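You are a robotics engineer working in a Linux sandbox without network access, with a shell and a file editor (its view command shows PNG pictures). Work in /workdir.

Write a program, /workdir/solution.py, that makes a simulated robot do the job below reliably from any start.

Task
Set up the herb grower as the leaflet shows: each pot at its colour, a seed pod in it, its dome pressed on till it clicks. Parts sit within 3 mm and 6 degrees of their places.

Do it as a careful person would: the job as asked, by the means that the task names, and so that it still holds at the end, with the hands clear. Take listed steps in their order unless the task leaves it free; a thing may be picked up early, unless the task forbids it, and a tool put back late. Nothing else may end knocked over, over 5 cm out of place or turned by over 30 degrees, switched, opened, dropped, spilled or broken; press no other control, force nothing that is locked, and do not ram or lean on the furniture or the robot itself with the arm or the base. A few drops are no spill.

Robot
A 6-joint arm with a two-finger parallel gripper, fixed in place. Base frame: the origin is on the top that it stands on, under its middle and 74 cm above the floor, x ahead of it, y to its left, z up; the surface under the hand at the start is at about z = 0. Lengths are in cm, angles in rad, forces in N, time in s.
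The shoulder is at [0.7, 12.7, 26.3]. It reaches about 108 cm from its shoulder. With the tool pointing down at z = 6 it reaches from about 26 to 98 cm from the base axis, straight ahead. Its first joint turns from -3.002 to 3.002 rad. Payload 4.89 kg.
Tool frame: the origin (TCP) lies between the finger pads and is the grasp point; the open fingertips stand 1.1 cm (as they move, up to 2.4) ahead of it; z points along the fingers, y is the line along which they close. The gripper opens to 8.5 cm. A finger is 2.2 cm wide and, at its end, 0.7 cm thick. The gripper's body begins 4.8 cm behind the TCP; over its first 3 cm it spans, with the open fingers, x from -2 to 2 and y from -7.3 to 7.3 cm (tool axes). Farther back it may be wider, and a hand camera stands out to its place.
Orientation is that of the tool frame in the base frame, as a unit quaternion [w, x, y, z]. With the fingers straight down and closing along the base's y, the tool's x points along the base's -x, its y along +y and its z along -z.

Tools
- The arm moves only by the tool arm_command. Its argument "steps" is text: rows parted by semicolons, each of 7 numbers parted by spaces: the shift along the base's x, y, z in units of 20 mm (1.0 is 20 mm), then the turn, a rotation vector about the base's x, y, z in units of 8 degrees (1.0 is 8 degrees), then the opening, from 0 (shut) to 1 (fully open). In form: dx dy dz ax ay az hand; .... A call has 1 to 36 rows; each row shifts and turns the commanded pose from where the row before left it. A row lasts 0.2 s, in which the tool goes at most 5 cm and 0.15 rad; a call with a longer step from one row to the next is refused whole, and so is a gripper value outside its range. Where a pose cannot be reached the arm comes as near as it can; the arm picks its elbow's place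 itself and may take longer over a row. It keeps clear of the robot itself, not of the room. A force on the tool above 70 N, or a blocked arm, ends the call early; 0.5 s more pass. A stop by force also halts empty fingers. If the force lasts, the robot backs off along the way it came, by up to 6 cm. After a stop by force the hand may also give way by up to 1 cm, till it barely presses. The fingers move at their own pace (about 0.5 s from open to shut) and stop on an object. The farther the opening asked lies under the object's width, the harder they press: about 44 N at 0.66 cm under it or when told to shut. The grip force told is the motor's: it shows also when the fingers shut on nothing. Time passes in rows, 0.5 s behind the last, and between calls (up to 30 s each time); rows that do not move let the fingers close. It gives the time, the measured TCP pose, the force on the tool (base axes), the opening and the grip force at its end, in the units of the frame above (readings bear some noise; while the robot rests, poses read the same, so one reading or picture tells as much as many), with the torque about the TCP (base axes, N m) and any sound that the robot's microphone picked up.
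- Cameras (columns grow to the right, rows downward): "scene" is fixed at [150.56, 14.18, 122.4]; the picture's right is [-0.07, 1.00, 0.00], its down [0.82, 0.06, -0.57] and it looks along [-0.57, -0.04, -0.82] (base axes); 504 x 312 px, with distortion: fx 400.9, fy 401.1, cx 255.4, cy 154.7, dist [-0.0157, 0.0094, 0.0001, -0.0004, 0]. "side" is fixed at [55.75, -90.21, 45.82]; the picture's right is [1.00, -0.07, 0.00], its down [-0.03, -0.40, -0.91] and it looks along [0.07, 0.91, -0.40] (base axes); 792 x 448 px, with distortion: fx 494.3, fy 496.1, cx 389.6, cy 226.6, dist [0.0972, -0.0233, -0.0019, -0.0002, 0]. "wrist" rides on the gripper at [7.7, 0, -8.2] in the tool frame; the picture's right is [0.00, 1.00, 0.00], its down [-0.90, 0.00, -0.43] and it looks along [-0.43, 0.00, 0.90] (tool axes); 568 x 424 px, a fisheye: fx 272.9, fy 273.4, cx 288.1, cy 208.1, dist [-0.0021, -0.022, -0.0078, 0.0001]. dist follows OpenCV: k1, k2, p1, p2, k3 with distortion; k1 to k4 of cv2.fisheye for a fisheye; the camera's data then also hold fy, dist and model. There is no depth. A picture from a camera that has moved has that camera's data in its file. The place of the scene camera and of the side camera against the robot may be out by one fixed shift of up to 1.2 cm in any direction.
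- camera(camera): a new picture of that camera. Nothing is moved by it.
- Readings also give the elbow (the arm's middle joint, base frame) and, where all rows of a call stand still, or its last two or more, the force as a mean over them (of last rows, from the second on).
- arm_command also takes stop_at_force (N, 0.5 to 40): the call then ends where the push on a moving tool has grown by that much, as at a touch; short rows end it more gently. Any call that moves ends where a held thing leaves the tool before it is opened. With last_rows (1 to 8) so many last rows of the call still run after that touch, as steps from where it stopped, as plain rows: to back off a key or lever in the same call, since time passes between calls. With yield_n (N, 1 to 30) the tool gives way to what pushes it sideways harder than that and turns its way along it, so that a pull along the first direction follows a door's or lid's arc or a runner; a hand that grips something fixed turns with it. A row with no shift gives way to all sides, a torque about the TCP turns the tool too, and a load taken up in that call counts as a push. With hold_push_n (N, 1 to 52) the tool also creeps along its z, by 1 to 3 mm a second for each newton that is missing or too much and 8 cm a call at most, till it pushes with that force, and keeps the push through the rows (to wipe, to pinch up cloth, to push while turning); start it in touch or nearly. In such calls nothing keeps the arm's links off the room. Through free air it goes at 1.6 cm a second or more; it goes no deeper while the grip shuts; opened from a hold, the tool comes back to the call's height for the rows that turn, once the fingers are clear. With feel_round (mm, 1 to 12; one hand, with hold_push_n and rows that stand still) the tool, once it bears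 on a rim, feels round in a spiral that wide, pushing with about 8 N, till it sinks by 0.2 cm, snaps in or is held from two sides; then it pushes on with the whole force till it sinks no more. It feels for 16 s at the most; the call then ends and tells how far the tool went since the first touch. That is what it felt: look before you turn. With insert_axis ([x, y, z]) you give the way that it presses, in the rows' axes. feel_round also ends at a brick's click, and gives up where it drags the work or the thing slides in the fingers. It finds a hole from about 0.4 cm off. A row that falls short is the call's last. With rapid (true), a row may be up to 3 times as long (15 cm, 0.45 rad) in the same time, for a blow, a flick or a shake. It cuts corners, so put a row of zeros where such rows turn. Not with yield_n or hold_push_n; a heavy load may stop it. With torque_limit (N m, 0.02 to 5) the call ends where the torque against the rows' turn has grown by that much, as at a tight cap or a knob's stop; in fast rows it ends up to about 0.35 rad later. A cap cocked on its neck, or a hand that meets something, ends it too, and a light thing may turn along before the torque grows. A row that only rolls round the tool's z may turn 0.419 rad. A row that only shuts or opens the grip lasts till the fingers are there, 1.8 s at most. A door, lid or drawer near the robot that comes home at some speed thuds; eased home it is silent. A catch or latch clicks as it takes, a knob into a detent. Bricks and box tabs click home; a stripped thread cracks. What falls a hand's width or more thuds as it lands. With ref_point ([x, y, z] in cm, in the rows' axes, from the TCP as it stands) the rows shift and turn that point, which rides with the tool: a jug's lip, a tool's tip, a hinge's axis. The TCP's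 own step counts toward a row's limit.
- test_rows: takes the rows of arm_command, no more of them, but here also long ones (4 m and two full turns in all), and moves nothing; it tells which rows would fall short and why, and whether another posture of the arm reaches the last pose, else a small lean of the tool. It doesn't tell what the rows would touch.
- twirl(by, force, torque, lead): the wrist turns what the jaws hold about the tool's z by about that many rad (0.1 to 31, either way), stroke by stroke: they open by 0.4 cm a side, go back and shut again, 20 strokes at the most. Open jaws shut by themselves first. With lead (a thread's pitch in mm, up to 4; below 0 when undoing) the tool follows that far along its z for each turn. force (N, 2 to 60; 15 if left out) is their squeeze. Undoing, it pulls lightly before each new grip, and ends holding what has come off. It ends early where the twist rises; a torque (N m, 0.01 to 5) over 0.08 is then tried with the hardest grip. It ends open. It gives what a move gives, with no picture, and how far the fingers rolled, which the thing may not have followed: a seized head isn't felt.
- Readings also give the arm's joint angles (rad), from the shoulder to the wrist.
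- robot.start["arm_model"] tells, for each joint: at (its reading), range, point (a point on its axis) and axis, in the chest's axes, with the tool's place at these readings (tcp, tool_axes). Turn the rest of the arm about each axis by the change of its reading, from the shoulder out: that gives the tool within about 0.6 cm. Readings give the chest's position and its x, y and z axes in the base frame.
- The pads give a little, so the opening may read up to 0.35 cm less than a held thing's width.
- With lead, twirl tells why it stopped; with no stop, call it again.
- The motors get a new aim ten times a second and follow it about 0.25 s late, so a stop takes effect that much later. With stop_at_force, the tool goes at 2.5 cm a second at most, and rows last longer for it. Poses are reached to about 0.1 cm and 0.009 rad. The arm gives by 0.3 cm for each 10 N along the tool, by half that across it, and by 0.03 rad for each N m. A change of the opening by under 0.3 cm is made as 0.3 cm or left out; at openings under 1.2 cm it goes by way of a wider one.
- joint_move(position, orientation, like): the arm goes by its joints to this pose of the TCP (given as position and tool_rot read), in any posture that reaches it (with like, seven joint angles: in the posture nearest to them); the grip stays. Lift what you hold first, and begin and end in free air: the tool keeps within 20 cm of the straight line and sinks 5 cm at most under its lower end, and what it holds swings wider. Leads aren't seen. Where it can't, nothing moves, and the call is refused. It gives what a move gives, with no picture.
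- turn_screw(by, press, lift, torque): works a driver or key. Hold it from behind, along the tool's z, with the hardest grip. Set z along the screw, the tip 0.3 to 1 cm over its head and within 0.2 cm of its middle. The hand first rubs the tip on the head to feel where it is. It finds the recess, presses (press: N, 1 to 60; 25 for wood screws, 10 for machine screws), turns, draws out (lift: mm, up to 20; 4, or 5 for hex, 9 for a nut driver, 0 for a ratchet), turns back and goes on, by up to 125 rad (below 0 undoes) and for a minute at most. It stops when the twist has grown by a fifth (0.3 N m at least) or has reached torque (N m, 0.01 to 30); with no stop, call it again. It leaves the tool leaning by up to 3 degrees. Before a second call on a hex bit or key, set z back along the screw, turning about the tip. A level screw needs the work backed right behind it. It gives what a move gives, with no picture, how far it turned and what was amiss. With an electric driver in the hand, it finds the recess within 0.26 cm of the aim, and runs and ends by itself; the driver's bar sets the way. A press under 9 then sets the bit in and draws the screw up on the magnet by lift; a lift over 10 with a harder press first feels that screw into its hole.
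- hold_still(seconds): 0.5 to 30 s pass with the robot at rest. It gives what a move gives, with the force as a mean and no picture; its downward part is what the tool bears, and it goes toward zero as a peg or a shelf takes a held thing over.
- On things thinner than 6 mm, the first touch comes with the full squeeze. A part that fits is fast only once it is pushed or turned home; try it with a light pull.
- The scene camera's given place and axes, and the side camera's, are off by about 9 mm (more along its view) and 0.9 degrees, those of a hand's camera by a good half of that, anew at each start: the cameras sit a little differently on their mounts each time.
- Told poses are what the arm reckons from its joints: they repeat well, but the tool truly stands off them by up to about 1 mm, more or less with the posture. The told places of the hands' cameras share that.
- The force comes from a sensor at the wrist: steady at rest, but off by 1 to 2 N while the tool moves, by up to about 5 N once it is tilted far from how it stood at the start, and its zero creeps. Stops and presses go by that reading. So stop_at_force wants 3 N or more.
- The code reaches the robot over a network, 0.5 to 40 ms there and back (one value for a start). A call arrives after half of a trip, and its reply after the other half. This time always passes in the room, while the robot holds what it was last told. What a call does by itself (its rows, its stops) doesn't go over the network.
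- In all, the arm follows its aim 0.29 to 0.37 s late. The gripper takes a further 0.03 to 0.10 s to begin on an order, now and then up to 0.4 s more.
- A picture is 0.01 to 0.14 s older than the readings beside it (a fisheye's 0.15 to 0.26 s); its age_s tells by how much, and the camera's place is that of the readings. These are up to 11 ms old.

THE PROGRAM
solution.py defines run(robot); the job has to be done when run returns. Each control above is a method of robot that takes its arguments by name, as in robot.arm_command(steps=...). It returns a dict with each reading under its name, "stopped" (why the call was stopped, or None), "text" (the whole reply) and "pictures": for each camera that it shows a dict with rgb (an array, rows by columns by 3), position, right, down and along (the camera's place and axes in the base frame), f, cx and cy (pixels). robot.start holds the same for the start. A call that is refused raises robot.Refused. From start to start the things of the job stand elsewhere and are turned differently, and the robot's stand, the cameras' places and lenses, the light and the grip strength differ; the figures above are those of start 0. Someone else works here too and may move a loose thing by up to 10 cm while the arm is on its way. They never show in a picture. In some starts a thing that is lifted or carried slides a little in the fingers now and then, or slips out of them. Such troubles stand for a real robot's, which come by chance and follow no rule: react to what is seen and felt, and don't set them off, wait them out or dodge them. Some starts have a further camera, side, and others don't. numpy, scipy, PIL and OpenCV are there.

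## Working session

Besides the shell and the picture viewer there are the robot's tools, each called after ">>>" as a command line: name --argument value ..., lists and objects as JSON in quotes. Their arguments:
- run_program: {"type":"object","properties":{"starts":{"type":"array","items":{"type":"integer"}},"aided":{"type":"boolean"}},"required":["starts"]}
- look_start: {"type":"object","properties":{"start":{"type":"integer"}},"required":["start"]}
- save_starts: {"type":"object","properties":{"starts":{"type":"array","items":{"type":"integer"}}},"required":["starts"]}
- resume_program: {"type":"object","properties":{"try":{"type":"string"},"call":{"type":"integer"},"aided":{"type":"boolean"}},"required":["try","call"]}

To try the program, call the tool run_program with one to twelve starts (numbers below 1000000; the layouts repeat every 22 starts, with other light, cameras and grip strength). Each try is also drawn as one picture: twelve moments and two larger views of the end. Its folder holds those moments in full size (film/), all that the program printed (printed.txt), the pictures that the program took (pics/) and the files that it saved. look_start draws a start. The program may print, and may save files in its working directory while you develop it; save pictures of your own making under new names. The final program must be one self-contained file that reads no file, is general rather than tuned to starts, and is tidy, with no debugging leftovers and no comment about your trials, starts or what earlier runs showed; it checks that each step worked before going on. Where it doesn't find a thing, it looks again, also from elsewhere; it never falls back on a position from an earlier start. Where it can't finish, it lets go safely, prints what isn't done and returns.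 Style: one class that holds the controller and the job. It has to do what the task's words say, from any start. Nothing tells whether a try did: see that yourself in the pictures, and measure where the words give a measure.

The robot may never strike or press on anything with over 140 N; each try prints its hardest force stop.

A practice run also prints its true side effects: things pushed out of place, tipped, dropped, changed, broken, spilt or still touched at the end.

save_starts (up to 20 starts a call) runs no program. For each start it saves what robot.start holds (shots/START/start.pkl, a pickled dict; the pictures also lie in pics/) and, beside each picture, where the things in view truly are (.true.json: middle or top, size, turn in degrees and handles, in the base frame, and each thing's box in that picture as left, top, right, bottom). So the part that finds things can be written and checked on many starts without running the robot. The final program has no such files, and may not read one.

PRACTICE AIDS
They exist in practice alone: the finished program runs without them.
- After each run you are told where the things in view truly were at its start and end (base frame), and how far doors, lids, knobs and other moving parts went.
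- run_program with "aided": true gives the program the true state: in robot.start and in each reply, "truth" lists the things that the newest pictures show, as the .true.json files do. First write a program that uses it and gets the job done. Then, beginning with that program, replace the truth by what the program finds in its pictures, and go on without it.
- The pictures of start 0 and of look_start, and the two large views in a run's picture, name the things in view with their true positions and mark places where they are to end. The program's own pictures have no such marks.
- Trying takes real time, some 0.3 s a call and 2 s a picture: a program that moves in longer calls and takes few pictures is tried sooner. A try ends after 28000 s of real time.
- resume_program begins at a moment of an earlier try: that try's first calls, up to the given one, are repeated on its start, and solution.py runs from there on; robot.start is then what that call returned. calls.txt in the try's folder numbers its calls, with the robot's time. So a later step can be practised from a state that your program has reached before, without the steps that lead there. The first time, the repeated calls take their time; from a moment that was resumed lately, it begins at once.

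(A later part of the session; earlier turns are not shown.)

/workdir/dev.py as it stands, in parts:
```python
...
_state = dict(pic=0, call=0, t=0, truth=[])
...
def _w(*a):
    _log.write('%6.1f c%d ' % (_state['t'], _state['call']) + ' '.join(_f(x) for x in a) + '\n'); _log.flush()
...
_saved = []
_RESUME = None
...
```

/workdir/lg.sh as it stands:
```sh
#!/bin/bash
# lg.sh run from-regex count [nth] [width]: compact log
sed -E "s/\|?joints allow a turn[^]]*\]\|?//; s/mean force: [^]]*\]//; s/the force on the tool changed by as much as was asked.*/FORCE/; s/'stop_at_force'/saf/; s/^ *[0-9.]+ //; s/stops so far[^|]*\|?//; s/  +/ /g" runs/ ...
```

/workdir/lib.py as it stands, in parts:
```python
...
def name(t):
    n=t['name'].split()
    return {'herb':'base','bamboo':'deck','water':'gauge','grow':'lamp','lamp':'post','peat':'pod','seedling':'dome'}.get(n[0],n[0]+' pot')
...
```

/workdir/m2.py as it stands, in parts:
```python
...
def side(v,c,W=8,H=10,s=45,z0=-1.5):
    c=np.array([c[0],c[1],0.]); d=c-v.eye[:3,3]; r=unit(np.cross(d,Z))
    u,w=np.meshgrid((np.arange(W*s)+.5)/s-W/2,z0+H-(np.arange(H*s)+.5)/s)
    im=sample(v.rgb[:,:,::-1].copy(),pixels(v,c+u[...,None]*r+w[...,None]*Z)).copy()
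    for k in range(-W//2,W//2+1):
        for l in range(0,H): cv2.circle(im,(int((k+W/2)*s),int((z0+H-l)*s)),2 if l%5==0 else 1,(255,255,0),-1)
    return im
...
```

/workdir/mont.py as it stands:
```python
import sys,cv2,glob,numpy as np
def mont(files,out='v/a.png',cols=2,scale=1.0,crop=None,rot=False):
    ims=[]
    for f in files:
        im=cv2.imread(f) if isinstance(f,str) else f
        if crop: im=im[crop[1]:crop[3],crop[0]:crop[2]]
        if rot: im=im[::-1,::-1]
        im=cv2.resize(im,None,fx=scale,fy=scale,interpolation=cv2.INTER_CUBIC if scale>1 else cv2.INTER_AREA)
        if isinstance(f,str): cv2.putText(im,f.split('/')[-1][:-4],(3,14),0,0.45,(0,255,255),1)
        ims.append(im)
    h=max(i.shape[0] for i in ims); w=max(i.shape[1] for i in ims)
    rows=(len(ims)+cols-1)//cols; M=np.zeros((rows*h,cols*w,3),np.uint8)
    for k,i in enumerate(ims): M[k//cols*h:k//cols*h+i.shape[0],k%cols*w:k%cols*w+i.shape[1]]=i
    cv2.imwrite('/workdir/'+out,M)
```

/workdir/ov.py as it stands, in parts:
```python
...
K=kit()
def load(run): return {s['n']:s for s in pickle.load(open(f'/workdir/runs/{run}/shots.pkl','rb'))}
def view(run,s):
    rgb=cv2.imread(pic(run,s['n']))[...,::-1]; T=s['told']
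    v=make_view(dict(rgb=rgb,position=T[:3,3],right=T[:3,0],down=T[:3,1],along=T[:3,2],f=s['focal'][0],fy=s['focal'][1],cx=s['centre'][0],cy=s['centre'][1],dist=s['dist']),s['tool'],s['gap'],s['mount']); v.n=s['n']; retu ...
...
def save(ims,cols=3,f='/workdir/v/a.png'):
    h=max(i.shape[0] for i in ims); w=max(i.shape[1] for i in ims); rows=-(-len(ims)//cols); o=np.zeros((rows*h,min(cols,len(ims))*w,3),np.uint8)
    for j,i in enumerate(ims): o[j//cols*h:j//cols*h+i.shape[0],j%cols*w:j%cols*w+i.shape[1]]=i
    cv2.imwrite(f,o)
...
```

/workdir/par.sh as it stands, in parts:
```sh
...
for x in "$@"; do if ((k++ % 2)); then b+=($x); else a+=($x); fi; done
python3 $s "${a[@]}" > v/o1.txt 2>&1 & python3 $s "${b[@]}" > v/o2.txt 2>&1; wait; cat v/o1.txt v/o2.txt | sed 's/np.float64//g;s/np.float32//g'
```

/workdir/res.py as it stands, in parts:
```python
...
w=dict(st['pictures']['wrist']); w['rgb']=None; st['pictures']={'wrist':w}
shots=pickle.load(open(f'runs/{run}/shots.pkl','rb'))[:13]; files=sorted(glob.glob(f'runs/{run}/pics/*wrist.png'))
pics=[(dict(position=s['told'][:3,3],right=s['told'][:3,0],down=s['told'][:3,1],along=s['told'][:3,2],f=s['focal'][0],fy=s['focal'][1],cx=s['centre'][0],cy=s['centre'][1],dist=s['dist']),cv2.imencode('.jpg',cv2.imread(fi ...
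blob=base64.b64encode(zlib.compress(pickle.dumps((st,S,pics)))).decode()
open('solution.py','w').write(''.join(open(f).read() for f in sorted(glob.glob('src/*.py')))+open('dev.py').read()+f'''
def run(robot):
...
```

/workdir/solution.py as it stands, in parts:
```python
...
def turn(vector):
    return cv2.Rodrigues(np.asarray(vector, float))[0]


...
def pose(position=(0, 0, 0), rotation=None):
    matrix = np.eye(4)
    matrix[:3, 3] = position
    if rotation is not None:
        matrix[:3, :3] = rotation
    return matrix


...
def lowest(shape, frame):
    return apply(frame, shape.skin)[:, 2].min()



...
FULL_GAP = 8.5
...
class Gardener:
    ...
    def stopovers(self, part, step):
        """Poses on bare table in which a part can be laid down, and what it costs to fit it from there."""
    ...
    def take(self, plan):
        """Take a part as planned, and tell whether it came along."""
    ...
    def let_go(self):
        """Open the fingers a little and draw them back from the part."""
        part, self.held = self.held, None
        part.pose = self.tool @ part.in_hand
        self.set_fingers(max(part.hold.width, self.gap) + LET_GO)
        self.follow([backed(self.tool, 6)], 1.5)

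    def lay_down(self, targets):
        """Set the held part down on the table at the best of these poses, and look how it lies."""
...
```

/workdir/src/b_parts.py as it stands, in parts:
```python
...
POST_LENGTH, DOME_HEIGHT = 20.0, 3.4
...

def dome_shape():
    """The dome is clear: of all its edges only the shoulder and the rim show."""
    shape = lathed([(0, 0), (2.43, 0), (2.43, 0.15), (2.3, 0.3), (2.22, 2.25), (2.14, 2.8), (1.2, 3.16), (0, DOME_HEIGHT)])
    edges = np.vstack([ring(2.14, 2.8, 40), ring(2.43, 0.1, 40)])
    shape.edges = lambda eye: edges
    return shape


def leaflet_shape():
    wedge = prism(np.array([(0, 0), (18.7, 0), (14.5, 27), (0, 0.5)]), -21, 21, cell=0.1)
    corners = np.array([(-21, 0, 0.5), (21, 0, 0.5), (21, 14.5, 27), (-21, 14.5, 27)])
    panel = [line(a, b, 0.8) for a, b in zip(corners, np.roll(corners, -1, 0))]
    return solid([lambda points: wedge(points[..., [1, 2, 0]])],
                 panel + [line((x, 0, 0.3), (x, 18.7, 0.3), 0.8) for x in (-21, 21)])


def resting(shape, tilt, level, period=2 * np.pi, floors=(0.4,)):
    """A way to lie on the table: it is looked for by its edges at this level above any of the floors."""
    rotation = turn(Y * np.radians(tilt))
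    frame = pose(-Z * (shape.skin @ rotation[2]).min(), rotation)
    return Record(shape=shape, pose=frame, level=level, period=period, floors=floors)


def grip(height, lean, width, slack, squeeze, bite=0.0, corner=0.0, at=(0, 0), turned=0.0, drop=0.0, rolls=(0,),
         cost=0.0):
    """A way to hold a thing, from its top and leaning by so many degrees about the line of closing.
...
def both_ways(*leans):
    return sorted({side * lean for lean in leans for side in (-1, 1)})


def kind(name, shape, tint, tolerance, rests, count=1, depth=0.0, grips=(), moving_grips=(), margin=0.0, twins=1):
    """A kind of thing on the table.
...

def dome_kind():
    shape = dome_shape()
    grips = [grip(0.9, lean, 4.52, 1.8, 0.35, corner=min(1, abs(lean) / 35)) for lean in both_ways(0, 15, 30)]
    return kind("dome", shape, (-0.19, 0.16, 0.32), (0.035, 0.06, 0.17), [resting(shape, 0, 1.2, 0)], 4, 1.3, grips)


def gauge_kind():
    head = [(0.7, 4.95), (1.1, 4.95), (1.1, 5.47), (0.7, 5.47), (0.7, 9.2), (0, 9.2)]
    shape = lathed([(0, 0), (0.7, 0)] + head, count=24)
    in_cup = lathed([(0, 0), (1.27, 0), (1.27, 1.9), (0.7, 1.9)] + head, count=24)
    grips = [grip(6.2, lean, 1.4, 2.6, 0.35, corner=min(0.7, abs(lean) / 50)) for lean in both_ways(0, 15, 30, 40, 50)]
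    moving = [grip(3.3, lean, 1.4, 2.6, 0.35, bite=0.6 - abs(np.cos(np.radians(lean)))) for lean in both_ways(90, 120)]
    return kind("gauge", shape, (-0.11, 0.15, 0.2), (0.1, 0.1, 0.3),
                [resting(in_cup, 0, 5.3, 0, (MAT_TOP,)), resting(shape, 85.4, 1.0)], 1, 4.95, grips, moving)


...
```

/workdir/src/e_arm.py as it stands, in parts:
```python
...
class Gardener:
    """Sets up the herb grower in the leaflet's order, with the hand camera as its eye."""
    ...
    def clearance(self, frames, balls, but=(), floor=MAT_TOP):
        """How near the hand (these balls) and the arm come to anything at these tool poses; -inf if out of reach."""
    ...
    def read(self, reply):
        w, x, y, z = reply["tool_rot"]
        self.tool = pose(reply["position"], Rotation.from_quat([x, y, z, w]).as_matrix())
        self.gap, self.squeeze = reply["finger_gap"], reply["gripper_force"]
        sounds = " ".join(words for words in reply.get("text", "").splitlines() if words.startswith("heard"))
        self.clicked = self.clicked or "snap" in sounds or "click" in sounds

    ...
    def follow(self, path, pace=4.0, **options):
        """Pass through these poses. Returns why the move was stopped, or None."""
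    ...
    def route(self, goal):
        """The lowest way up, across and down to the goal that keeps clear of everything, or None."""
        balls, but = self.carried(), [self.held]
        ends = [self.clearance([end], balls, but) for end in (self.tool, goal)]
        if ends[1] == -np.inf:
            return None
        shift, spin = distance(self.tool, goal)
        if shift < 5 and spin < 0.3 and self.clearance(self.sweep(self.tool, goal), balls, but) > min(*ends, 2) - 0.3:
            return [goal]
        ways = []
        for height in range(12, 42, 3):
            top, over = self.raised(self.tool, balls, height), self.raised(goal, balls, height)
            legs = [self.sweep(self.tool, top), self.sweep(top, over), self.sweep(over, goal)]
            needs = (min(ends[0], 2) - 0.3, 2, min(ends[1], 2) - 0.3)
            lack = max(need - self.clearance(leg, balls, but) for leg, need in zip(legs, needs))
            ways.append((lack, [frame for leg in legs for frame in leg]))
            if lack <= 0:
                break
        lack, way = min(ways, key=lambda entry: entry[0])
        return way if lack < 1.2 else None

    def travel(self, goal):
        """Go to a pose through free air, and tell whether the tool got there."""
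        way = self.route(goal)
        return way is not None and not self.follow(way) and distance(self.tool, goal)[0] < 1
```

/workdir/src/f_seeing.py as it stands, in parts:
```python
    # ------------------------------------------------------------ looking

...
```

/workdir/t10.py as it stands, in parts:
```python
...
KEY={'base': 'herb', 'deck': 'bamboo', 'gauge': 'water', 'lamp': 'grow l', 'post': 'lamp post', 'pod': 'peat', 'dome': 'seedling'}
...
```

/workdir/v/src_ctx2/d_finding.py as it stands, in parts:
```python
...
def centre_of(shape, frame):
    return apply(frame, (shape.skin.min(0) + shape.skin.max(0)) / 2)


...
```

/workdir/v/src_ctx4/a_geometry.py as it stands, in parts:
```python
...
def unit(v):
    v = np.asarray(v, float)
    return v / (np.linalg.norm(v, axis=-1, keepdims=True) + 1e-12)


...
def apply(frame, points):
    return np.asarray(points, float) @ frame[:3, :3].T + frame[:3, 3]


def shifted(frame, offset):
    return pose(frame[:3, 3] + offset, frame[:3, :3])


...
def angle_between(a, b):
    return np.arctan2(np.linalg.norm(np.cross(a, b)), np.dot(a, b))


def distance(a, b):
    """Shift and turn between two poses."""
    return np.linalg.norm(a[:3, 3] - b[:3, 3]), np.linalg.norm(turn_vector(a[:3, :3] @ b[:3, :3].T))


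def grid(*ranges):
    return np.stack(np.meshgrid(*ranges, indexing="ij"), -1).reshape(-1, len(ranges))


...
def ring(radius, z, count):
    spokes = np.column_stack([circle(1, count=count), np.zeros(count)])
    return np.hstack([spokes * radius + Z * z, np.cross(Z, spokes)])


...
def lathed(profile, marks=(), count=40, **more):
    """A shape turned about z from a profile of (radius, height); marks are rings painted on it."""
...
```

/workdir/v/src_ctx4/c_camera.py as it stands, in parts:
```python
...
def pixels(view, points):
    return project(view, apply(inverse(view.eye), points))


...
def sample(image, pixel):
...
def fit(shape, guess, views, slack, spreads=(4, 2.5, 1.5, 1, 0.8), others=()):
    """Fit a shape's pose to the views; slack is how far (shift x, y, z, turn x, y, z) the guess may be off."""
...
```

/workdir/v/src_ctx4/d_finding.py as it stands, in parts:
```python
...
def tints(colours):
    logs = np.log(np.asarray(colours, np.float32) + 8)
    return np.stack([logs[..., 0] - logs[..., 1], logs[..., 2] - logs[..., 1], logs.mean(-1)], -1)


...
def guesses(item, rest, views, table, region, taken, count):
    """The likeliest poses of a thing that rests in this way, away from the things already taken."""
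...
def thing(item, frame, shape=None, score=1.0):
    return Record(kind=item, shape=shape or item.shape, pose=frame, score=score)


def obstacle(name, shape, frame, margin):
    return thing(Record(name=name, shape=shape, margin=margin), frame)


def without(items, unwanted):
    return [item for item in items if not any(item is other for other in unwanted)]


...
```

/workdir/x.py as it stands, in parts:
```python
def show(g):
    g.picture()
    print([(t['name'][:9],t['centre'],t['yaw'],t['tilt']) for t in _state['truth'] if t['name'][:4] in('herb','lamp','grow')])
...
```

```bash
cd /workdir && ./lg.sh 018_start317 'c381 ' 40 1 200 | grep -v "note base\|note seat " | cut -c1-190 | head -34; echo; ./lg.sh 018_start321 '>> install post' 24 1 220
```

```text
c381 . 14 [40.07 -10.99 20.15] F [0.00 -1.50 0.30] gap 4.24 0.00 heard: thud|stopped in row 8: the held thing left the tool; the commanded pose is now the measured one
c381 travel <47.10 6.32 16.92 tilt165.0 yaw177.8> -> False 
c381 insert -> False 
c382 . 2 [40.07 -10.99 20.14] F [0.20 -1.60 0.60] gap 5.32 0.10 
c383 . 4 [41.40 -11.67 25.87] F [-0.50 -0.70 0.30] gap 5.32 0.10 
c383 >> lose dome<39.93 -10.92 16.85 tilt0.3 yaw-27.4>
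c383 >> search dome [39.95 -10.94 18.43]
c384 . 4 [35.37 -9.63 27.08] F [0.10 -1.50 0.30] gap 5.32 0.10 
c387 . 8 [35.73 -13.32 27.16] F [0.00 -0.50 1.00] gap 5.32 0.00 
c390 . 14 [37.66 -6.70 27.03] F [-0.60 -1.10 1.50] gap 5.32 0.10 
c392 add dome (pic83,pic84,pic85) -> True 
c392 search -> None 
c392 lose -> None 
c392 >> take plan(dome<47.06 -22.48 0.41 tilt1.2 yaw-0.0> c-0.01 lean0 <47.06 -22.41 3.48 tilt178.8 yaw105.0>)
c393 . 8 [47.05 -22.27 10.56] F [0.50 -0.20 1.20] gap 6.33 0.20 
c395 track dome<46.49 -22.25 0.80 tilt1.6 yaw0.0> (pic86) -> True TRUE[46.4, -21.9, 2.5] y-62.0 t180 err[0.07 -0.33 -0.12]
c396 . 8 {saf: 5} [46.31 -22.14 6.87] F [-0.70 -0.80 1.30] gap 6.33 0.10 
c398 track dome<46.63 -22.96 0.65 tilt16.3 yaw0.6> (pic86,pic87) -> True TRUE[46.4, -21.9, 2.5] y-62.0 t180 err[0.12 -0.65 -0.33]
c399 . 25 {saf: 5} [46.34 -22.15 3.62] F [0.20 -0.80 1.30] gap 6.33 0.00 
c400 . 2 [46.34 -22.15 3.68] F [0.30 -1.20 0.90] gap 4.60 17.40 
c401 . 4 [46.34 -22.14 6.62] F [-0.80 -1.30 0.10] gap 4.60 17.60 
c402 . 19 [46.94 6.36 16.75] F [-1.40 -0.80 0.80] gap 4.60 17.60 
c404 note held fit0.28<46.99 6.35 13.62 tilt0.2 yaw27.9> <46.94 6.32 13.63 tilt0.3 yaw27.9>
c404 track_held pic88 (0,0.40,0.80,1.30,..7) -> None TRUE[46.5, 6.0, 15.7] y41.0 t163 err[0.46 0.32 -0.49] in_hand<0.01 0.00 3.09 tilt180.0 yaw180.0>
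c405 . 10 {saf: 4} [46.98 6.30 12.48] F [0.40 -1.20 0.90] gap 4.60 17.30 
c407 note held fit0.26<47.01 6.29 9.38 tilt0.3 yaw27.9> <46.97 6.28 9.39 tilt0.3 yaw27.9>
c407 track_held pic89 (0,0.40,0.80,1.30,..7) -> None TRUE[46.5, 6.0, 11.4] y41.0 t163 err[0.49 0.28 -0.43] in_hand<0.01 0.00 3.09 tilt180.0 yaw180.0>
c408 . 4 [46.87 6.43 12.33] F [-1.20 -0.40 1.20] gap 4.60 17.20 
c409 . 4 [46.94 6.40 12.30] F [0.10 -1.70 0.80] gap 4.60 17.50 
c410 . 4 [46.98 6.38 12.27] F [-0.50 -1.40 0.90] gap 4.60 17.70 
c411 . 12 {saf: 4} [46.99 6.37 12.17] F [0.50 -1.00 2.00] gap 4.60 17.10 stopped in row 5: FORCE
c411 note height 1.76 [0.00 0.00 0.00]
c412 . 2 [46.98 6.37 12.72] F [0.50 -0.70 0.80] gap 4.56 17.10 
c414 note held fit0.17<47.00 6.37 9.16 tilt0.2 yaw27.9> <46.96 6.35 9.17 tilt0.3 yaw27.9>

c488 >> install post base<48.73 0.96 0.00 tilt0.0 yaw45.2> (0.00,4.60,3.50)
c488 >> take plan(post<95.51 29.96 2.38 tilt89.9 yaw26.1> c-0.94 lean-90 <99.77 20.89 4.11 tilt160.8 yaw118.6>)
c489 . 18 [97.74 19.77 10.79] F [-0.90 0.60 -0.60] gap 3.60 0.00 
c491 track post<95.61 29.88 2.40 tilt90.1 yaw65.4> (pic105) -> True TRUE[100.4, 21.1, 2.4] y29.0 t90 err[-0.00 -0.00 -0.01]
c492 . 9 {saf: 5} [99.17 20.39 6.93] F [-0.50 0.00 -0.60] gap 3.60 0.10 
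c494 track post<95.64 29.88 2.39 tilt90.1 yaw48.1> (pic105,pic106) -> True TRUE[100.4, 21.1, 2.4] y29.0 t90 err[0.02 -0.01 -0.02]
c495 . 10 {saf: 5} [99.90 20.83 4.12] F [-0.60 -0.20 -0.30] gap 3.60 0.20 
c496 . 2 [99.90 20.83 4.16] F [0.00 -0.10 1.00] gap 1.60 29.00 
c497 . 5 [99.88 20.81 8.17] F [-0.30 -0.70 -1.40] gap 1.48 2.10 
c497 take -> False 
c498 . 2 [99.87 20.83 8.05] F [-0.40 -0.10 -1.20] gap 2.45 0.10 
c499 . 4 [98.29 19.97 13.76] F [-0.40 0.30 -1.60] gap 2.45 0.10 
c499 >> lose post<95.58 29.83 6.43 tilt90.1 yaw28.8>
c499 >> search post [100.37 21.05 6.42]
c500 . 12 [88.91 18.29 25.00] F [0.40 0.00 -1.90] gap 2.45 0.00 
c503 . 8 [94.31 10.88 24.96] F [-0.40 0.80 -1.00] gap 2.45 0.00 
c506 . 14 [90.27 27.39 24.95] F [0.10 -0.20 -1.10] gap 2.45 0.20 
c508 add post (pic107,pic108,pic109) -> True 
c508 search -> None 
c508 lose -> None 
c508 >> lose post<99.27 32.00 0.70 tilt89.7 yaw20.7>
c508 >> search post [104.00 23.19 0.75]
c509 . 9 [92.49 20.26 24.94] F [-0.90 1.00 -0.70] gap 2.45 0.10 
c512 . 9 [95.12 7.98 21.28] F [0.20 1.10 -1.00] gap 2.45 0.10 
```

```bash
cd /workdir && cat pv.py | head -20; cat > crop.py <<'E'
"""crop.py RUN:n:name ... : zoom on the true place(s) of a kind in a picture (nearest to the picture's middle, or :k for the k-th)"""
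from t10 import *
ims=[]
for a in sys.argv[1:]:
    run,n,name,*k=a.split(':'); s=load(run)[int(n)]; v=view(run,s)
    ts=[t for t in s['truth'] if t['name'].startswith(KEY.get(name,name))]
    ts.sort(key=lambda t:(-(t['tilt']>30 and name!='post'),np.linalg.norm(pixels(v,np.array([t['centre']],float))[0]-v.centre)))
    t=ts[int(k[0]) if k else 0]; c=np.array(t['centre'],float); p=pixels(v,c[None])[0]
    r=int(273*(K[name if name in K else name+' pot'].shape.reach*.7+2)/np.linalg.norm(c-v.eye[:3,3]))
    im=cv2.getRectSubPix(v.rgb[...,::-1].copy(),(2*r,2*r),tuple(map(float,p))); im=cv2.resize(im,(300,300),interpolation=cv2.INTER_CUBIC)
    cv2.putText(im,f"{n} t{t['tilt']} z{c[2]}",(3,14),0,.5,(0,0,255)); ims.append(im)
save(ims,4)
E
python3 crop.py 018_start317:{83,84,85,86,87}:dome 018_start317:{81,82,77}:dome
```

```text
import sys,glob,cv2
from mont import mont
def pic(run,n): return sorted(glob.glob(f'/workdir/runs/{run}/pics/*wrist.png'))[n]
if __name__=='__main__':
    fs=[pic(a.split(':')[0],int(a.split(':')[1])) for a in sys.argv[1:]]
    mont(fs,cols=3 if len(fs)>4 else 2,scale=1 if len(fs)>2 else 1.4)
```

View /workdir/v/a.png

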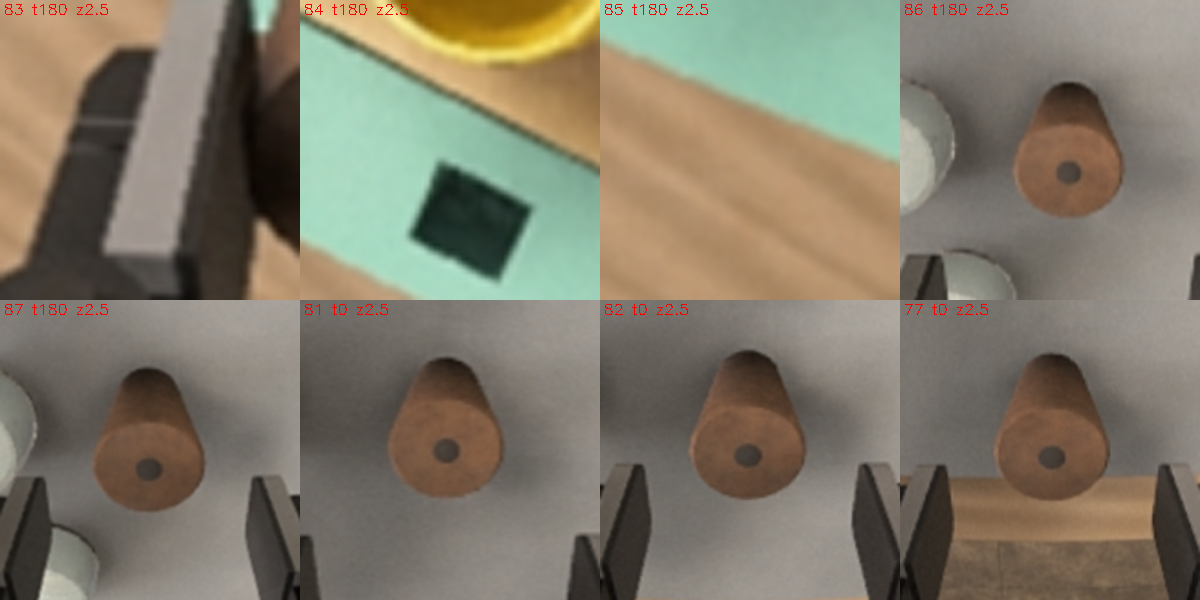

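```bash
cd /workdir && sed -i "s|sorted(glob.glob(f'/workdir/runs/{run}/pics/\*wrist.png'))|sorted(glob.glob(f'/workdir/runs/{run}/pics/*wrist.png'),key=lambda f:int(f.split('/')[-1].split('_')[0]))|" pv.py && python3 crop.py 018_start317:{83,84,85,86,87}:dome 018_start317:{81,82,77}:dome
```

```text
(no output)
```

View /workdir/v/a.png

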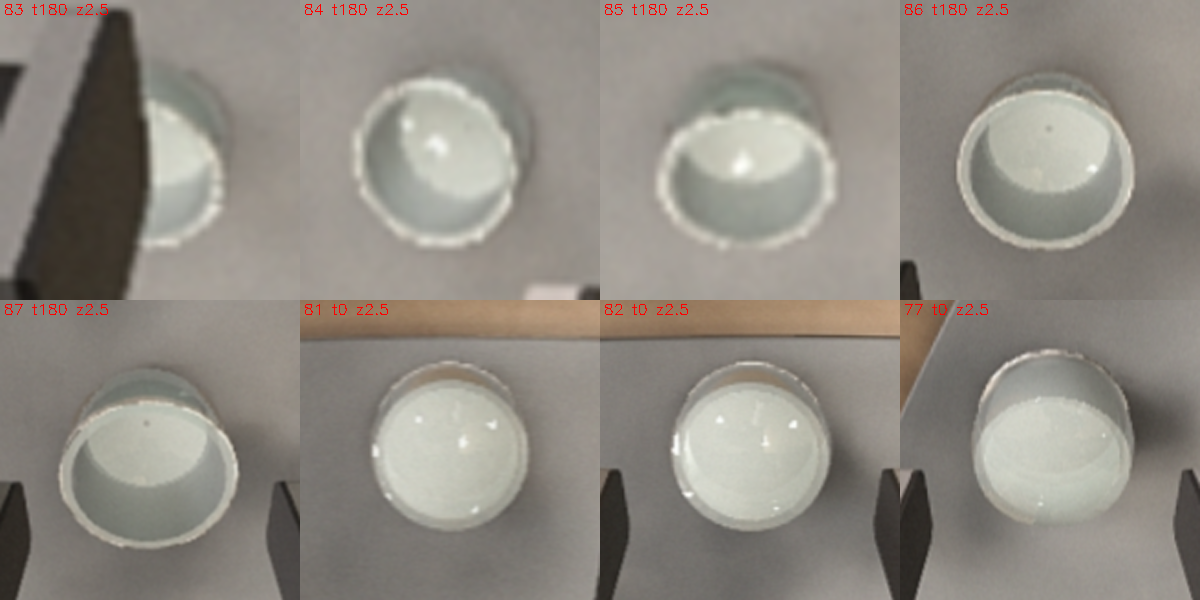

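```bash
cd /workdir && cat > ed.py <<'E'
def sub(p,a,b,n=1):
    p='/workdir/'+p; s=open(p).read(); assert s.count(a)>=1,(p,a); open(p,'w').write(s.replace(a,b) if n==0 else s.replace(a,b,n))
def between(p,a,b,new):
    p='/workdir/'+p; s=open(p).read(); i=s.index(a); j=s.index(b,i) if b else len(s); open(p,'w').write(s[:i]+new+s[j:])
E
python3 - <<'E'
from ed import *
between('src/b_parts.py','def dome_shape','def leaflet_shape','''def dome_shape():
    """The dome is clear: only its shoulder and its rim show, and its whole outline from the side."""
    shape = lathed([(0, 0), (2.43, 0), (2.43, 0.15), (2.3, 0.3), (2.22, 2.25), (2.14, 2.8), (1.2, 3.16), (0, DOME_HEIGHT)])
    outline, rings = shape.edges, [ring(2.14, 2.8, 40), ring(2.43, 0.1, 40), ring(2.07, 0, 40)]
    shape.edges = lambda eye: np.vstack(rings + [outline(eye)] * int(abs(unit(eye)[2]) < 0.45))
    return shape


''')
between('src/b_parts.py','def dome_kind','def gauge_kind','''def dome_kind():
    shape = dome_shape()
    grips = [grip(0.9, lean, 4.52, 1.8, 0.35, corner=min(1, abs(lean) / 35)) for lean in both_ways(0, 15, 30)]
    grips += [grip(0.4, lean, 4.52, 1.8, 0.35, corner=1, cost=1.0) for lean in both_ways(42, 52)]
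    moving = [grip(1.6, lean, 4.52, 1.8, 0.35, bite=0.3) for lean in both_ways(60, 80, 110, 128, 140)]
    return kind("dome", shape, (-0.19, 0.16, 0.32), (0.035, 0.06, 0.17),
                [resting(shape, 0, 1.2, 0), resting(shape, 84.6, 2.3), resting(shape, 180, 3.3, 0)], 4, 1.3, grips, moving)


''')
between('src/e_arm.py','        lack, way = min(ways','    # ------------------------------------------------------------ looking' if False else '    def travel(','''        lack, way = min(ways, key=lambda entry: entry[0])
        if lack > 1.2:
            return None
        return self.lowered(way, balls) if self.held else way

    def lowered(self, way, balls):
        """The same way as low as the things below it allow, so that a part that slips has not far to fall."""
        loose = [part for part in without(self.things, self.built + [self.held]) if not part.kind.margin]
        level = max([3] + [apply(part.pose, part.shape.skin)[:, 2].max() for part in loose])
        frames, heights = [self.tool] + way, []
        for frame in frames:
            spare, sink = np.min(apply(frame, balls[:, :3])[:, 2] - balls[:, 3]) - level, 0
            while sink + 1 <= spare and self.clearance([shifted(frame, -(sink + 1) * Z)], balls, [self.held]) > 2:
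                sink += 1
            heights.append(frame[2, 3] - sink)
        heights[0], heights[-1] = self.tool[2, 3], way[-1][2, 3]
        progress = np.cumsum([0] + [np.linalg.norm((a - b)[:2, 3]) for a, b in zip(frames, way)])
        slopes = np.max(np.array(heights) - np.abs(progress[:, None] - progress), 1)
        frames = [shifted(frame, min(0, height - frame[2, 3]) * Z) for frame, height in zip(frames, slopes)]
        return [frame for last, frame in zip(frames, frames[1:-1]) if max(distance(last, frame)) > 0.02] + way[-1:]

''')
sub('src/e_arm.py','not self.follow(way) and','not self.follow(way, 2.5 if self.held else 4.0) and')
E
./build.sh; cat mkexp.py; cat off.py; cat t8.py
```

```text
1591 solution.py
"""mkexp.py RUN CALL experiment.py : solution.py for resume_program; the experiment defines exp(g, truth)"""
import sys,pickle,base64,glob,zlib,re,numpy as np
run,call,exp=sys.argv[1],int(sys.argv[2]),sys.argv[3]
n=int(run.split('start')[1])
st=pickle.load(open(f'shots/{n%22}/start.pkl','rb'))
st={k:v for k,v in st.items() if k not in('truth','text')}
w=dict(st['pictures']['wrist']); w['rgb']=np.zeros_like(w['rgb']); st['pictures']={'wrist':w}
shot=[s for s in pickle.load(open(f'runs/{run}/shots.pkl','rb')) if s['call']<=call][-1]
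blob=base64.b64encode(zlib.compress(pickle.dumps((st,shot['mount'],shot['things'],shot['truth'])))).decode()
src=''.join(open(f).read() for f in sorted(glob.glob('src/*.py')))+open('dev.py').read()+open(exp).read()+f'''
def run(robot):
    import base64,zlib
    st,mount,things,truth=pickle.loads(zlib.decompress(base64.b64decode("{blob}")))
    p=_Proxy(robot); now=p.start; p.start=st
    g=Gardener(p); g.mount=mount; g.read(now if 'position' in now else p.hold_still(seconds=0.5)); g.opening=g.gap
    g.things=[thing(g.kinds[n],P) for n,P in things if n!='heap']; g.base=g.things[0]; g.built=[g.base]
    try: exp(g,truth)
    except Exception: _w(traceback.format_exc()); print(traceback.format_exc()[-400:])
'''
open('solution.py','w').write(src)
import glob,json,sys,pickle,time
exec(compile(''.join(open(f).read() for f in sorted(glob.glob('/workdir/src/*.py'))),'/workdir/solution.py','exec'))
from mont import mont
from truth import truth
def survey(i,mount=np.eye(4)):
    d=glob.glob(f'/workdir/runs/009_start{i}/survey.pkl')+glob.glob(f'/workdir/runs/010_start{i}/survey.pkl')
    return [make_view(o['pic'],o['tool'],o['gap'],mount) for o in pickle.load(open(d[0],'rb'))]
def gardener(i):
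    g=Gardener(Record(start=pickle.load(open(f'/workdir/shots/{i}/start.pkl','rb'))))
    g.things=[thing(g.kinds[n],p) for n,p in pickle.load(open(f'/workdir/v/found{i}.pkl','rb')) if n!='heap']
    g.base=g.things[0]; g.built=[g.base]; g.mount=np.load(f'/workdir/v/mount{i}.npy'); g.overview=survey(i,g.mount); g.table=table_tint(g.overview)
    g.things+=heaps(g.overview,g.table,g.things); g.choose_foot(g.known('post')[0])
    feet = np.vstack([apply(part.pose, part.shape.skin) for part in g.things])
    g.outline = cv2.convexHull(np.float32(feet[feet[:, 2] < 3, :2]))[:, 0]
    return g
from off import *
for i in map(int,sys.argv[1:]):
    g=gardener(i); out=f'{i}: '; t0=time.time()
    col=g.read_labels(); out+=''.join(c[0] for c in col)+' '
    def step(name,support,place):
        global out
        item=g.kinds[name]
        rim = np.array(place) + (LAMP_CAP + (item.depth,) if name == "lamp" else item.depth * Z)
        st=Record(name=name, support=support, place=pose(place), rim=rim)
        loose=without(g.known(name),g.built)
        ps=[p for p in [g.plan(x,x.pose,item.grips,[g.seat_target(st)]) for x in loose] if p]
        if ps: p=min(ps,key=lambda p:p.cost); part=p.part; out+=f'{name[:3]} {p.cost:.1f}/{np.degrees(p.hold.lean):.0f}; ' if p.cost>0.5 or abs(p.hold.lean)>.3 else ''
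        else:
            part=loose[0]; T=g.stopovers(part,st); p=g.plan(part,part.pose,item.grips+item.moving_grips,T)
            out+=f'{name[:3]} VIA {len(T)} '
            if p:
                w=g.ways_to_put(part,p.hold,p.hold.pose,T)[0]
                out+=f'{p.cost:.1f}/{np.degrees(p.hold.lean):.0f} roll{np.degrees(np.arcsin(p.tool[2,1])):.0f} h{apply(inverse(part.pose)@p.tool,2*Z)[2]:.0f} elb{g.joints(p.tool)[2]:.2f} at {centre_of(part.shape,w.frame)[:2].round()} dir{np.degrees(bearing(w.frame[:3,2])):.0f}; '
            else: out+='NONE; '
        part.pose=support.pose@pose(place); g.built.append(part); return part
    deck=step("deck", g.base, (0, -1.5, 6.2)); step("gauge", deck, (*GAUGE_HOLE, 0.8 - 4.95))
    pots=[step(c, deck, (*h, 0.8 - 3.58)) for c,h in zip(col, DECK_HOLES)]
    for p in pots: step('pod',p,(0,0,.38))
    for p in pots: step('dome',p,(0,0,3.9))
    post=step('post',g.base,(*SOCKET,3.5)); step('lamp',post,(0,-3.1,17))
    print(out,f'{time.time()-t0:.0f}s',flush=True)
```

```bash
cd /workdir && cat > harness.py <<'E'

# ================================================================ practice harness (not part of the final program)
_MESS, _DROP = {}, {}
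_rng = np.random.default_rng(1)
def _mess(self, name, support, place, rests):
    """Lay a part of this kind down in these rests, one after the other."""
    item = self.kinds[name]
    step = Record(name=name, support=support, place=pose(place), rim=np.array(place) + item.depth * Z)
    parts = without(self.known(name), self.built)
    for r in rests:
        for attempt in range(3):
            part = parts[0] if any(parts[0] is t for t in self.things) else self.things[-1]
            spots = [centre_of(item.shape, t.pose) * (1, 1, 0) for t in self.stopovers(part, step)][:3]
            frames = [pose(rotation=turn(Z * k * np.pi / 4)) @ item.rests[r].pose for k in range(8)]
            T = [Record(pose=shifted(f, s - centre_of(item.shape, f) * (1, 1, 0)), rim=None, cost=_rng.random()) for f in frames for s in spots]
            plan = self.plan(part, part.pose, item.grips + item.moving_grips, T)
            _w('MESS', name, r, plan)
            if plan and self.take(plan):
                self.lay_down(T); break
    keep = self.things[-1]
    return [p for p in without(self.known(name), self.built) if p is not keep]
_install2 = Gardener.install
def _inst2(self, name, support, place):
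    if _RESUME and len(_saved) < _RESUME['k']: return _install2(self, name, support, place)
    key = name.split()[-1]
    if support is None: _saved.append(None); _w('SKIPPED', name); return None
    if _MESS.get(key):
        others = _mess(self, name, support, place, _MESS[key].pop(0))
        known = self.known
        self.known = lambda n: known(n) if _state.get('adding') else without(known(n), others)
    _state['drops'] = _DROP.get(key, 0)
    try: return _install2(self, name, support, place)
    except RuntimeError as e:
        _w('FAILED', name, str(e)); print('FAILED', name, e)
        if self.held: self.let_go()
        if key == 'deck': raise
    finally: self.__dict__.pop('known', None)
Gardener.install = _inst2
_add2 = Gardener.add
def _add(self, *a, **k):
    _state['adding'] = True
    try: return _add2(self, *a, **k)
    finally: _state['adding'] = False
Gardener.add = _add
_travel2 = Gardener.travel
def _trav(self, goal):
    way = self.held and _state.get('drops', 0) > 0 and self.route(goal)
    if not way or len(way) < 3: return _travel2(self, goal)
    _state['drops'] -= 1
    rows = self.rows(way, 2.5); k = int(_rng.integers(1, min(len(rows), 33)))
    wide = '%.4f' % min(1, (self.gap + 0.7) / FULL_GAP)
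    rows = rows[:k] + [r.rsplit(' ', 1)[0] + ' ' + wide for r in rows[k:k + 3]]
    self.read(self.robot.arm_command(steps=';'.join(rows)))
    _w('DROP', self.held.kind.name, k, 'of', len(self.rows(way, 2.5)), 'bottom', lowest(self.held.shape, self.tool @ self.held.in_hand))
    self.follow([self.tool] * 2)
    return False
Gardener.travel = _trav
_init2 = Gardener.__init__
def _init(self, robot):
    global _rng
    _rng = np.random.default_rng(int(abs(robot.start['arm_model']['point'][0][0]) * 1e4) + int(np.asarray(robot.start['pictures']['wrist']['f']) * 1e3))
    _init2(self, robot)
Gardener.__init__ = _init
E
python3 - <<'E'
from ed import *
sub('res.py',"open('dev.py').read()+f'''","open('dev.py').read()+open('harness.py').read()+(sys.argv[3] if len(sys.argv)>3 else '')+f'''")
sub('res.py',"files=sorted(glob.glob(f'runs/{run}/pics/*wrist.png'))","files=sorted(glob.glob(f'runs/{run}/pics/*wrist.png'),key=lambda f:int(f.split('/')[-1].split('_')[0]))")
sub('src/d_finding.py','Record(name=name, shape=shape, margin=margin)','Record(name=name, shape=shape, margin=margin, grips=[])')
sub('src/e_arm.py','if not part.kind.margin]','if part.kind.grips]')
E
python3 res.py 018_start313 10 "_MESS={'dome':[[1],[1,2],[1,2],[1]]}"; ls -la solution.py; python3 -m py_compile solution.py
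```

```text
resume 018_start313 at call 275 dome
-rw-r--r-- 1 agent agent 436414 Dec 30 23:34 solution.py
```

>>> resume_program --try "018_start313" --call 275 --aided true

```text
start 313: the program ran to its end; ended at 4929 s after 3182 calls; force stops 0; side effects: none; picture: runs/019_start313/film.png
truly, at the start (base frame, cm): herb grower base middle [53.3, 4.8, 3.5], turned 41.0 degrees; bamboo deck middle [84.5, 13.6, 2.0], turned 150.0 degrees; water gauge middle [82.6, 37.4, 5.4], turned -120.0 degrees; green net pot middle [44.6, -19.1, 3.4], turned -135.0 degrees; peat seed pod middle [35.4, -24.5, 3.5], turned -37.0 degrees; purple net pot middle [56.5, -18.3, 2.6], turned 139.0 degrees; peat seed pod middle [51.9, -33.1, 3.5], turned -134.0 degrees; yellow net pot middle [40.1, -10.4, 3.4], turned 156.0 degrees; peat seed pod middle [24.9, -9.9, 2.7], turned -159.0 degrees; red net pot middle [50.2, -24.7, 3.4], turned -135.0 degrees; peat seed pod middle [44.2, -30.8, 3.5], turned -135.0 degrees; lamp post middle [98.6, 28.2, 2.4], turned 60.0 degrees; grow lamp middle [90.2, 23.6, 3.4], turned -30.0 degrees; seedling dome middle [31.3, -32.3, 2.5], turned 69.0 degrees; seedling dome middle [49.9, -44.8, 2.2], turned 62.0 degrees; seedling dome middle [26.0, -26.2, 2.5], turned -64.0 degrees
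truly, at the end (base frame, cm): herb grower base middle [53.3, 4.7, 3.5], turned 41.0 degrees; bamboo deck middle [54.4, 3.6, 6.6], turned 41.0 degrees; water gauge middle [64.0, 11.0, 6.6], turned -139.0 degrees; green net pot middle [46.0, -2.9, 6.0], turned -109.0 degrees; peat seed pod middle [55.3, 5.2, 6.5], turned 19.0 degrees; purple net pot middle [50.5, 1.2, 6.0], turned 155.0 degrees; peat seed pod middle [46.1, -2.9, 6.5], turned -101.0 degrees; yellow net pot middle [55.1, 5.2, 6.0], turned 154.0 degrees; peat seed pod middle [59.7, 9.0, 6.5], turned -139.0 degrees; red net pot middle [59.6, 9.1, 6.0], turned -94.0 degrees; peat seed pod middle [50.7, 1.1, 6.5], turned -98.0 degrees; lamp post middle [50.5, 8.1, 13.5], turned 41.0 degrees; grow lamp middle [52.7, 5.6, 22.2], turned 41.0 degrees; seedling dome middle [52.1, 4.7, 10.1], turned -172.0 degrees; seedling dome middle [43.7, 0.8, 9.0], turned 159.0 degrees; seedling dome middle [47.2, 4.0, 9.0], turned 89.0 degrees
FAILED dome no dome was found
FAILED dome no dome was found
FAILED dome no dome was found
FAILED dome the dome could not be fitted
```

```bash
cd /workdir; grep -n "MESS\|FAILED\|>> take\|>> lay_down\|add dome\|track dome" runs/019_start313/log.txt | sed -E 's/^[0-9]+: *[0-9.]+ //; s/  +/ /g' | cut -c1-175 | head -44
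```

```text
c0 MESS dome 1 plan(dome<49.82 -44.78 0.30 tilt8.2 yaw0.3> c-0.67 lean-30 <49.96 -44.93 3.64 tilt158.2 yaw135.0>)
c0 >> take plan(dome<49.82 -44.78 0.30 tilt8.2 yaw0.3> c-0.67 lean-30 <49.96 -44.93 3.64 tilt158.2 yaw135.0>)
c3 track dome<49.56 -44.42 0.64 tilt13.7 yaw0.8> (pic1) -> True TRUE[49.9, -44.8, 2.2] y62.0 t13 err[-0.06 0.10 -0.03]
c6 track dome<49.57 -44.43 0.65 tilt13.4 yaw0.8> (pic1,pic2) -> True TRUE[49.9, -44.8, 2.2] y62.0 t13 err[-0.06 0.10 -0.02]
c9 >> lay_down (R,R,R,R,..24)
c23 add dome (pic3,pic4,pic5) -> True 
c23 >> take plan(dome<71.69 -14.28 0.38 tilt1.8 yaw-0.0> c-0.08 lean0 <71.60 -14.26 3.45 tilt178.2 yaw165.0>)
c26 track dome<72.05 -14.48 0.47 tilt11.5 yaw0.5> (pic6) -> True TRUE[71.6, -14.3, 1.7] y124.0 t180 err[0.19 -0.04 0.32]
c29 track dome<72.18 -14.41 0.65 tilt16.2 yaw0.6> (pic6,pic7) -> True TRUE[71.6, -14.3, 1.7] y124.0 t180 err[0.17 -0.01 0.47]
c186 >> take plan(dome<45.90 -2.55 7.32 tilt0.0 yaw41.0> c0.56 lean0 <45.90 -2.55 10.39 tilt180.0 yaw161.0>)
c189 track dome<45.85 -2.51 7.32 tilt0.5 yaw41.0> (pic32) -> True TRUE[45.2, 1.4, 9.0] y149.0 t152 err[0.65 -3.92 -0.10]
c192 track dome<45.83 -2.49 7.32 tilt0.5 yaw41.0> (pic32,pic33) -> True TRUE[45.2, 1.4, 9.0] y149.0 t152 err[0.64 -3.89 -0.10]
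c194 >> take plan(dome<45.83 -2.49 7.32 tilt0.5 yaw41.0> c0.67 lean0 <45.81 -2.48 10.39 tilt179.5 yaw-169.0>)
c197 track dome<45.77 -2.78 7.32 tilt1.1 yaw41.0> (pic34) -> True TRUE[45.5, 1.4, 9.0] y134.0 t152 err[0.27 -4.17 -0.10]
c200 track dome<45.78 -2.81 7.32 tilt1.4 yaw41.0> (pic34,pic35) -> True TRUE[45.5, 1.4, 9.0] y134.0 t153 err[0.28 -4.18 -0.10]
c214 add dome (pic36,pic37,pic38) -> False 
c245 add dome (pic39,pic40,pic41,pic42,..10) -> False 
c276 add dome (pic49,pic50,pic51,pic52,..10) -> False 
c307 add dome (pic59,pic60,pic61,pic62,..10) -> False 
c338 add dome (pic69,pic70,pic71,pic72,..10) -> False 
c369 add dome (pic79,pic80,pic81,pic82,..10) -> False 
c400 add dome (pic89,pic90,pic91,pic92,..10) -> False 
c400 FAILED dome no dome was found
c400 MESS dome 1 plan(dome<26.05 -26.27 0.43 tilt2.2 yaw0.0> c-0.19 lean60 <24.55 -27.07 2.91 tilt118.2 yaw32.3>)
c400 >> take plan(dome<26.05 -26.27 0.43 tilt2.2 yaw0.0> c-0.19 lean60 <24.55 -27.07 2.91 tilt118.2 yaw32.3>)
c402 MESS dome 1 plan(dome<26.05 -26.27 0.43 tilt2.2 yaw0.0> c-0.06 lean60 <25.15 -27.66 2.94 tilt119.1 yaw63.6>)
c402 >> take plan(dome<26.05 -26.27 0.43 tilt2.2 yaw0.0> c-0.06 lean60 <25.15 -27.66 2.94 tilt119.1 yaw63.6>)
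c405 track dome<25.95 -26.29 0.80 tilt0.4 yaw0.0> (pic99) -> True TRUE[26.0, -26.2, 2.5] y-64.0 t0 err[-0.03 -0.10 -0.12]
c408 track dome<25.96 -26.26 0.80 tilt0.6 yaw0.0> (pic99,pic100) -> True TRUE[26.0, -26.2, 2.5] y-64.0 t0 err[-0.02 -0.10 -0.12]
c411 >> lay_down (R,R,R,R,..24)
c425 add dome (pic101,pic102,pic103) -> False 
c456 add dome (pic104,pic105,pic106,pic107,..10) -> False 
c487 add dome (pic114,pic115,pic116,pic117,..10) -> False 
c518 add dome (pic124,pic125,pic126,pic127,..10) -> False 
c518 MESS dome 2 plan(dome<66.62 -8.36 3.44 tilt177.6 yaw180.0> c-0.08 lean-140 <67.79 -8.05 3.32 tilt142.4 yaw-165.2>)
c518 >> take plan(dome<66.62 -8.36 3.44 tilt177.6 yaw180.0> c-0.08 lean-140 <67.79 -8.05 3.32 tilt142.4 yaw-165.2>)
c521 track dome<66.70 -8.30 3.44 tilt179.3 yaw-180.0> (pic134) -> True TRUE[66.6, -8.4, 1.7] y111.0 t180 err[0.10 0.10 0.16]
c524 track dome<66.71 -8.28 3.44 tilt179.1 yaw-180.0> (pic134,pic135) -> True TRUE[66.6, -8.4, 1.7] y111.0 t180 err[0.08 0.12 0.16]
c527 >> lay_down (R,R,R,R,..24)
c540 add dome (pic136,pic137,pic138) -> False 
c571 add dome (pic139,pic140,pic141,pic142,..10) -> False 
c602 add dome (pic149,pic150,pic151,pic152,..10) -> False 
c633 add dome (pic159,pic160,pic161,pic162,..10) -> False 
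c633 >> take plan(dome<70.31 -8.74 3.38 tilt176.5 yaw180.0> c-1.66 lean-128 <71.76 -8.35 3.03 tilt131.5 yaw-165.4>)
```

```bash
cd /workdir && python3 - <<'E'
from ed import *
between('src/b_parts.py','def dome_shape','def leaflet_shape','''def dome_shape():
    """The dome is clear: of all its edges only the shoulder and the rim show."""
    shape = lathed([(0, 0), (2.43, 0), (2.43, 0.15), (2.3, 0.3), (2.22, 2.25), (2.14, 2.8), (1.2, 3.16), (0, DOME_HEIGHT)])
    edges = np.vstack([ring(2.14, 2.8, 40), ring(2.43, 0.1, 40), ring(2.07, 0, 40)])
    shape.edges = lambda eye: edges
    return shape


''')
sub('src/b_parts.py','resting(shape, 84.6, 2.3), ','')
E
cat > t24.py <<'E'
from t10 import *
item=K['dome']
for a in sys.argv[1:]:
    run,ns=a.split(':'); S=load(run); ns=list(map(int,ns.split(','))); V=[view(run,S[n]) for n in ns]; s=S[ns[-1]]
    table=pickle.load(open(f'runs/{run}/steps.pkl','rb'))[-1]['table']
    taken=[thing(K[m],P) for m,P in s['things'] if m in K]
    for t in s['truth']:
        if t['name'].startswith('seedling') and t['tilt']>100:
            c=np.array(t['centre'],float); print(a,c,t['tilt'])
            region=[(m-8,m+8) for m in c[:2]]
            tk=[x for x in taken if np.linalg.norm(centre_of(x.shape,x.pose)-c)>2]
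            for rest in item.rests:
                for merit,g in guesses(item,rest,V,table,region,tk,1):
                    m=fit(rest.shape,g,V,(1,1,.4,.1,.1,.15),(2.5,1.8,1.3,.9),tk)
                    print('   rest',rest.level,'merit %.2f score %.2f'%(merit,m.score),np.round(centre_of(item.shape,m.pose)-c,2),round(np.degrees(angle_between(m.pose[:3,2],Z))))
            pts=grid(np.arange(-1.4,1.5,.4),np.arange(-1.4,1.5,.4),[0])+c+1.6*Z
            for v in V:
                tt=tints(sample(v.smooth,pixels(v,pts)))-table; print('     tint',np.round(np.median(tt,0),2),np.round(tt.std(0),2),end='')
            print()
E
python3 t24.py 019_start313:3,4,5 019_start313:101,102,103 019_start313:136,137,138 018_start317:83,84,85 2>&1 | sed 's/np.float64//g'; python3 crop.py 019_start313:{3,4,5,6,7,101,136,134}:dome
```

```text
019_start313:3,4,5 [ 71.6 -14.3   1.7] 180
   rest 1.2 merit 0.37 score 0.52 [0.06 0.02 0.26] 2
   rest 3.3 merit 0.32 score 0.48 [-0.4   0.02  0.3 ] 178
     tint [-0.17  0.15  0.18] [0.02 0.02 0.13]     tint [-0.17  0.15  0.17] [0.02 0.02 0.14]     tint [-0.17  0.15  0.23] [0.03 0.03 0.15]
019_start313:101,102,103 [44.1  0.9  9. ] 159
   rest 1.2 merit 0.06 score 0.34 [-6.14  5.65 -7.08] 1
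   rest 3.3 merit 0.06 score 0.23 [-4.96  5.18 -7.06] 179
     tint [-0.23  0.25 -2.88] [0. 0. 0.]     tint [-0.2   0.13  0.14] [0.05 0.02 0.12]     tint [-0.31  0.13  0.24] [0.08 0.02 0.09]
019_start313:101,102,103 [66.6 -8.4  1.7] 180
   rest 1.2 merit 0.45 score 0.51 [0.08 0.03 0.17] 2
   rest 3.3 merit 0.38 score 0.75 [0.07 0.03 0.16] 178
     tint [-0.17  0.15  0.2 ] [0.03 0.02 0.12]     tint [-0.17  0.15  0.2 ] [0.03 0.02 0.13]     tint [-0.17  0.15  0.25] [0.04 0.03 0.17]
019_start313:136,137,138 [44.1  0.9  9. ] 159
   rest 1.2 merit 0.06 score 0.33 [-6.15  5.68 -7.07] 1
   rest 3.3 merit 0.08 score 0.25 [-4.53  5.31 -7.04] 179
     tint [-0.23  0.25 -2.88] [0. 0. 0.]     tint [-0.2   0.13  0.2 ] [0.05 0.02 0.11]     tint [-0.31  0.13  0.17] [0.08 0.02 0.09]
019_start313:136,137,138 [70.3 -8.8  1.7] 180
   rest 1.2 merit 0.44 score 0.44 [0.05 0.05 0.2 ] 0
   rest 3.3 merit 0.36 score 0.73 [0.09 0.06 0.1 ] 177
     tint [-0.17  0.15  0.25] [0.02 0.02 0.13]     tint [-0.17  0.15  0.25] [0.02 0.02 0.12]     tint [-0.17  0.15  0.15] [0.04 0.03 0.17]
018_start317:83,84,85 [ 46.4 -21.9   2.5] 180
   rest 1.2 merit 0.40 score 0.33 [ 0.69 -0.6  -0.5 ] 1
   rest 3.3 merit 0.47 score 0.64 [-0.1   0.16 -0.18] 174
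     tint [-0.1   0.08 -0.88] [0.06 0.06 0.56]     tint [-0.2   0.18  0.22] [0.01 0.01 0.13]     tint [-0.2   0.17  0.13] [0.01 0.01 0.14]
```

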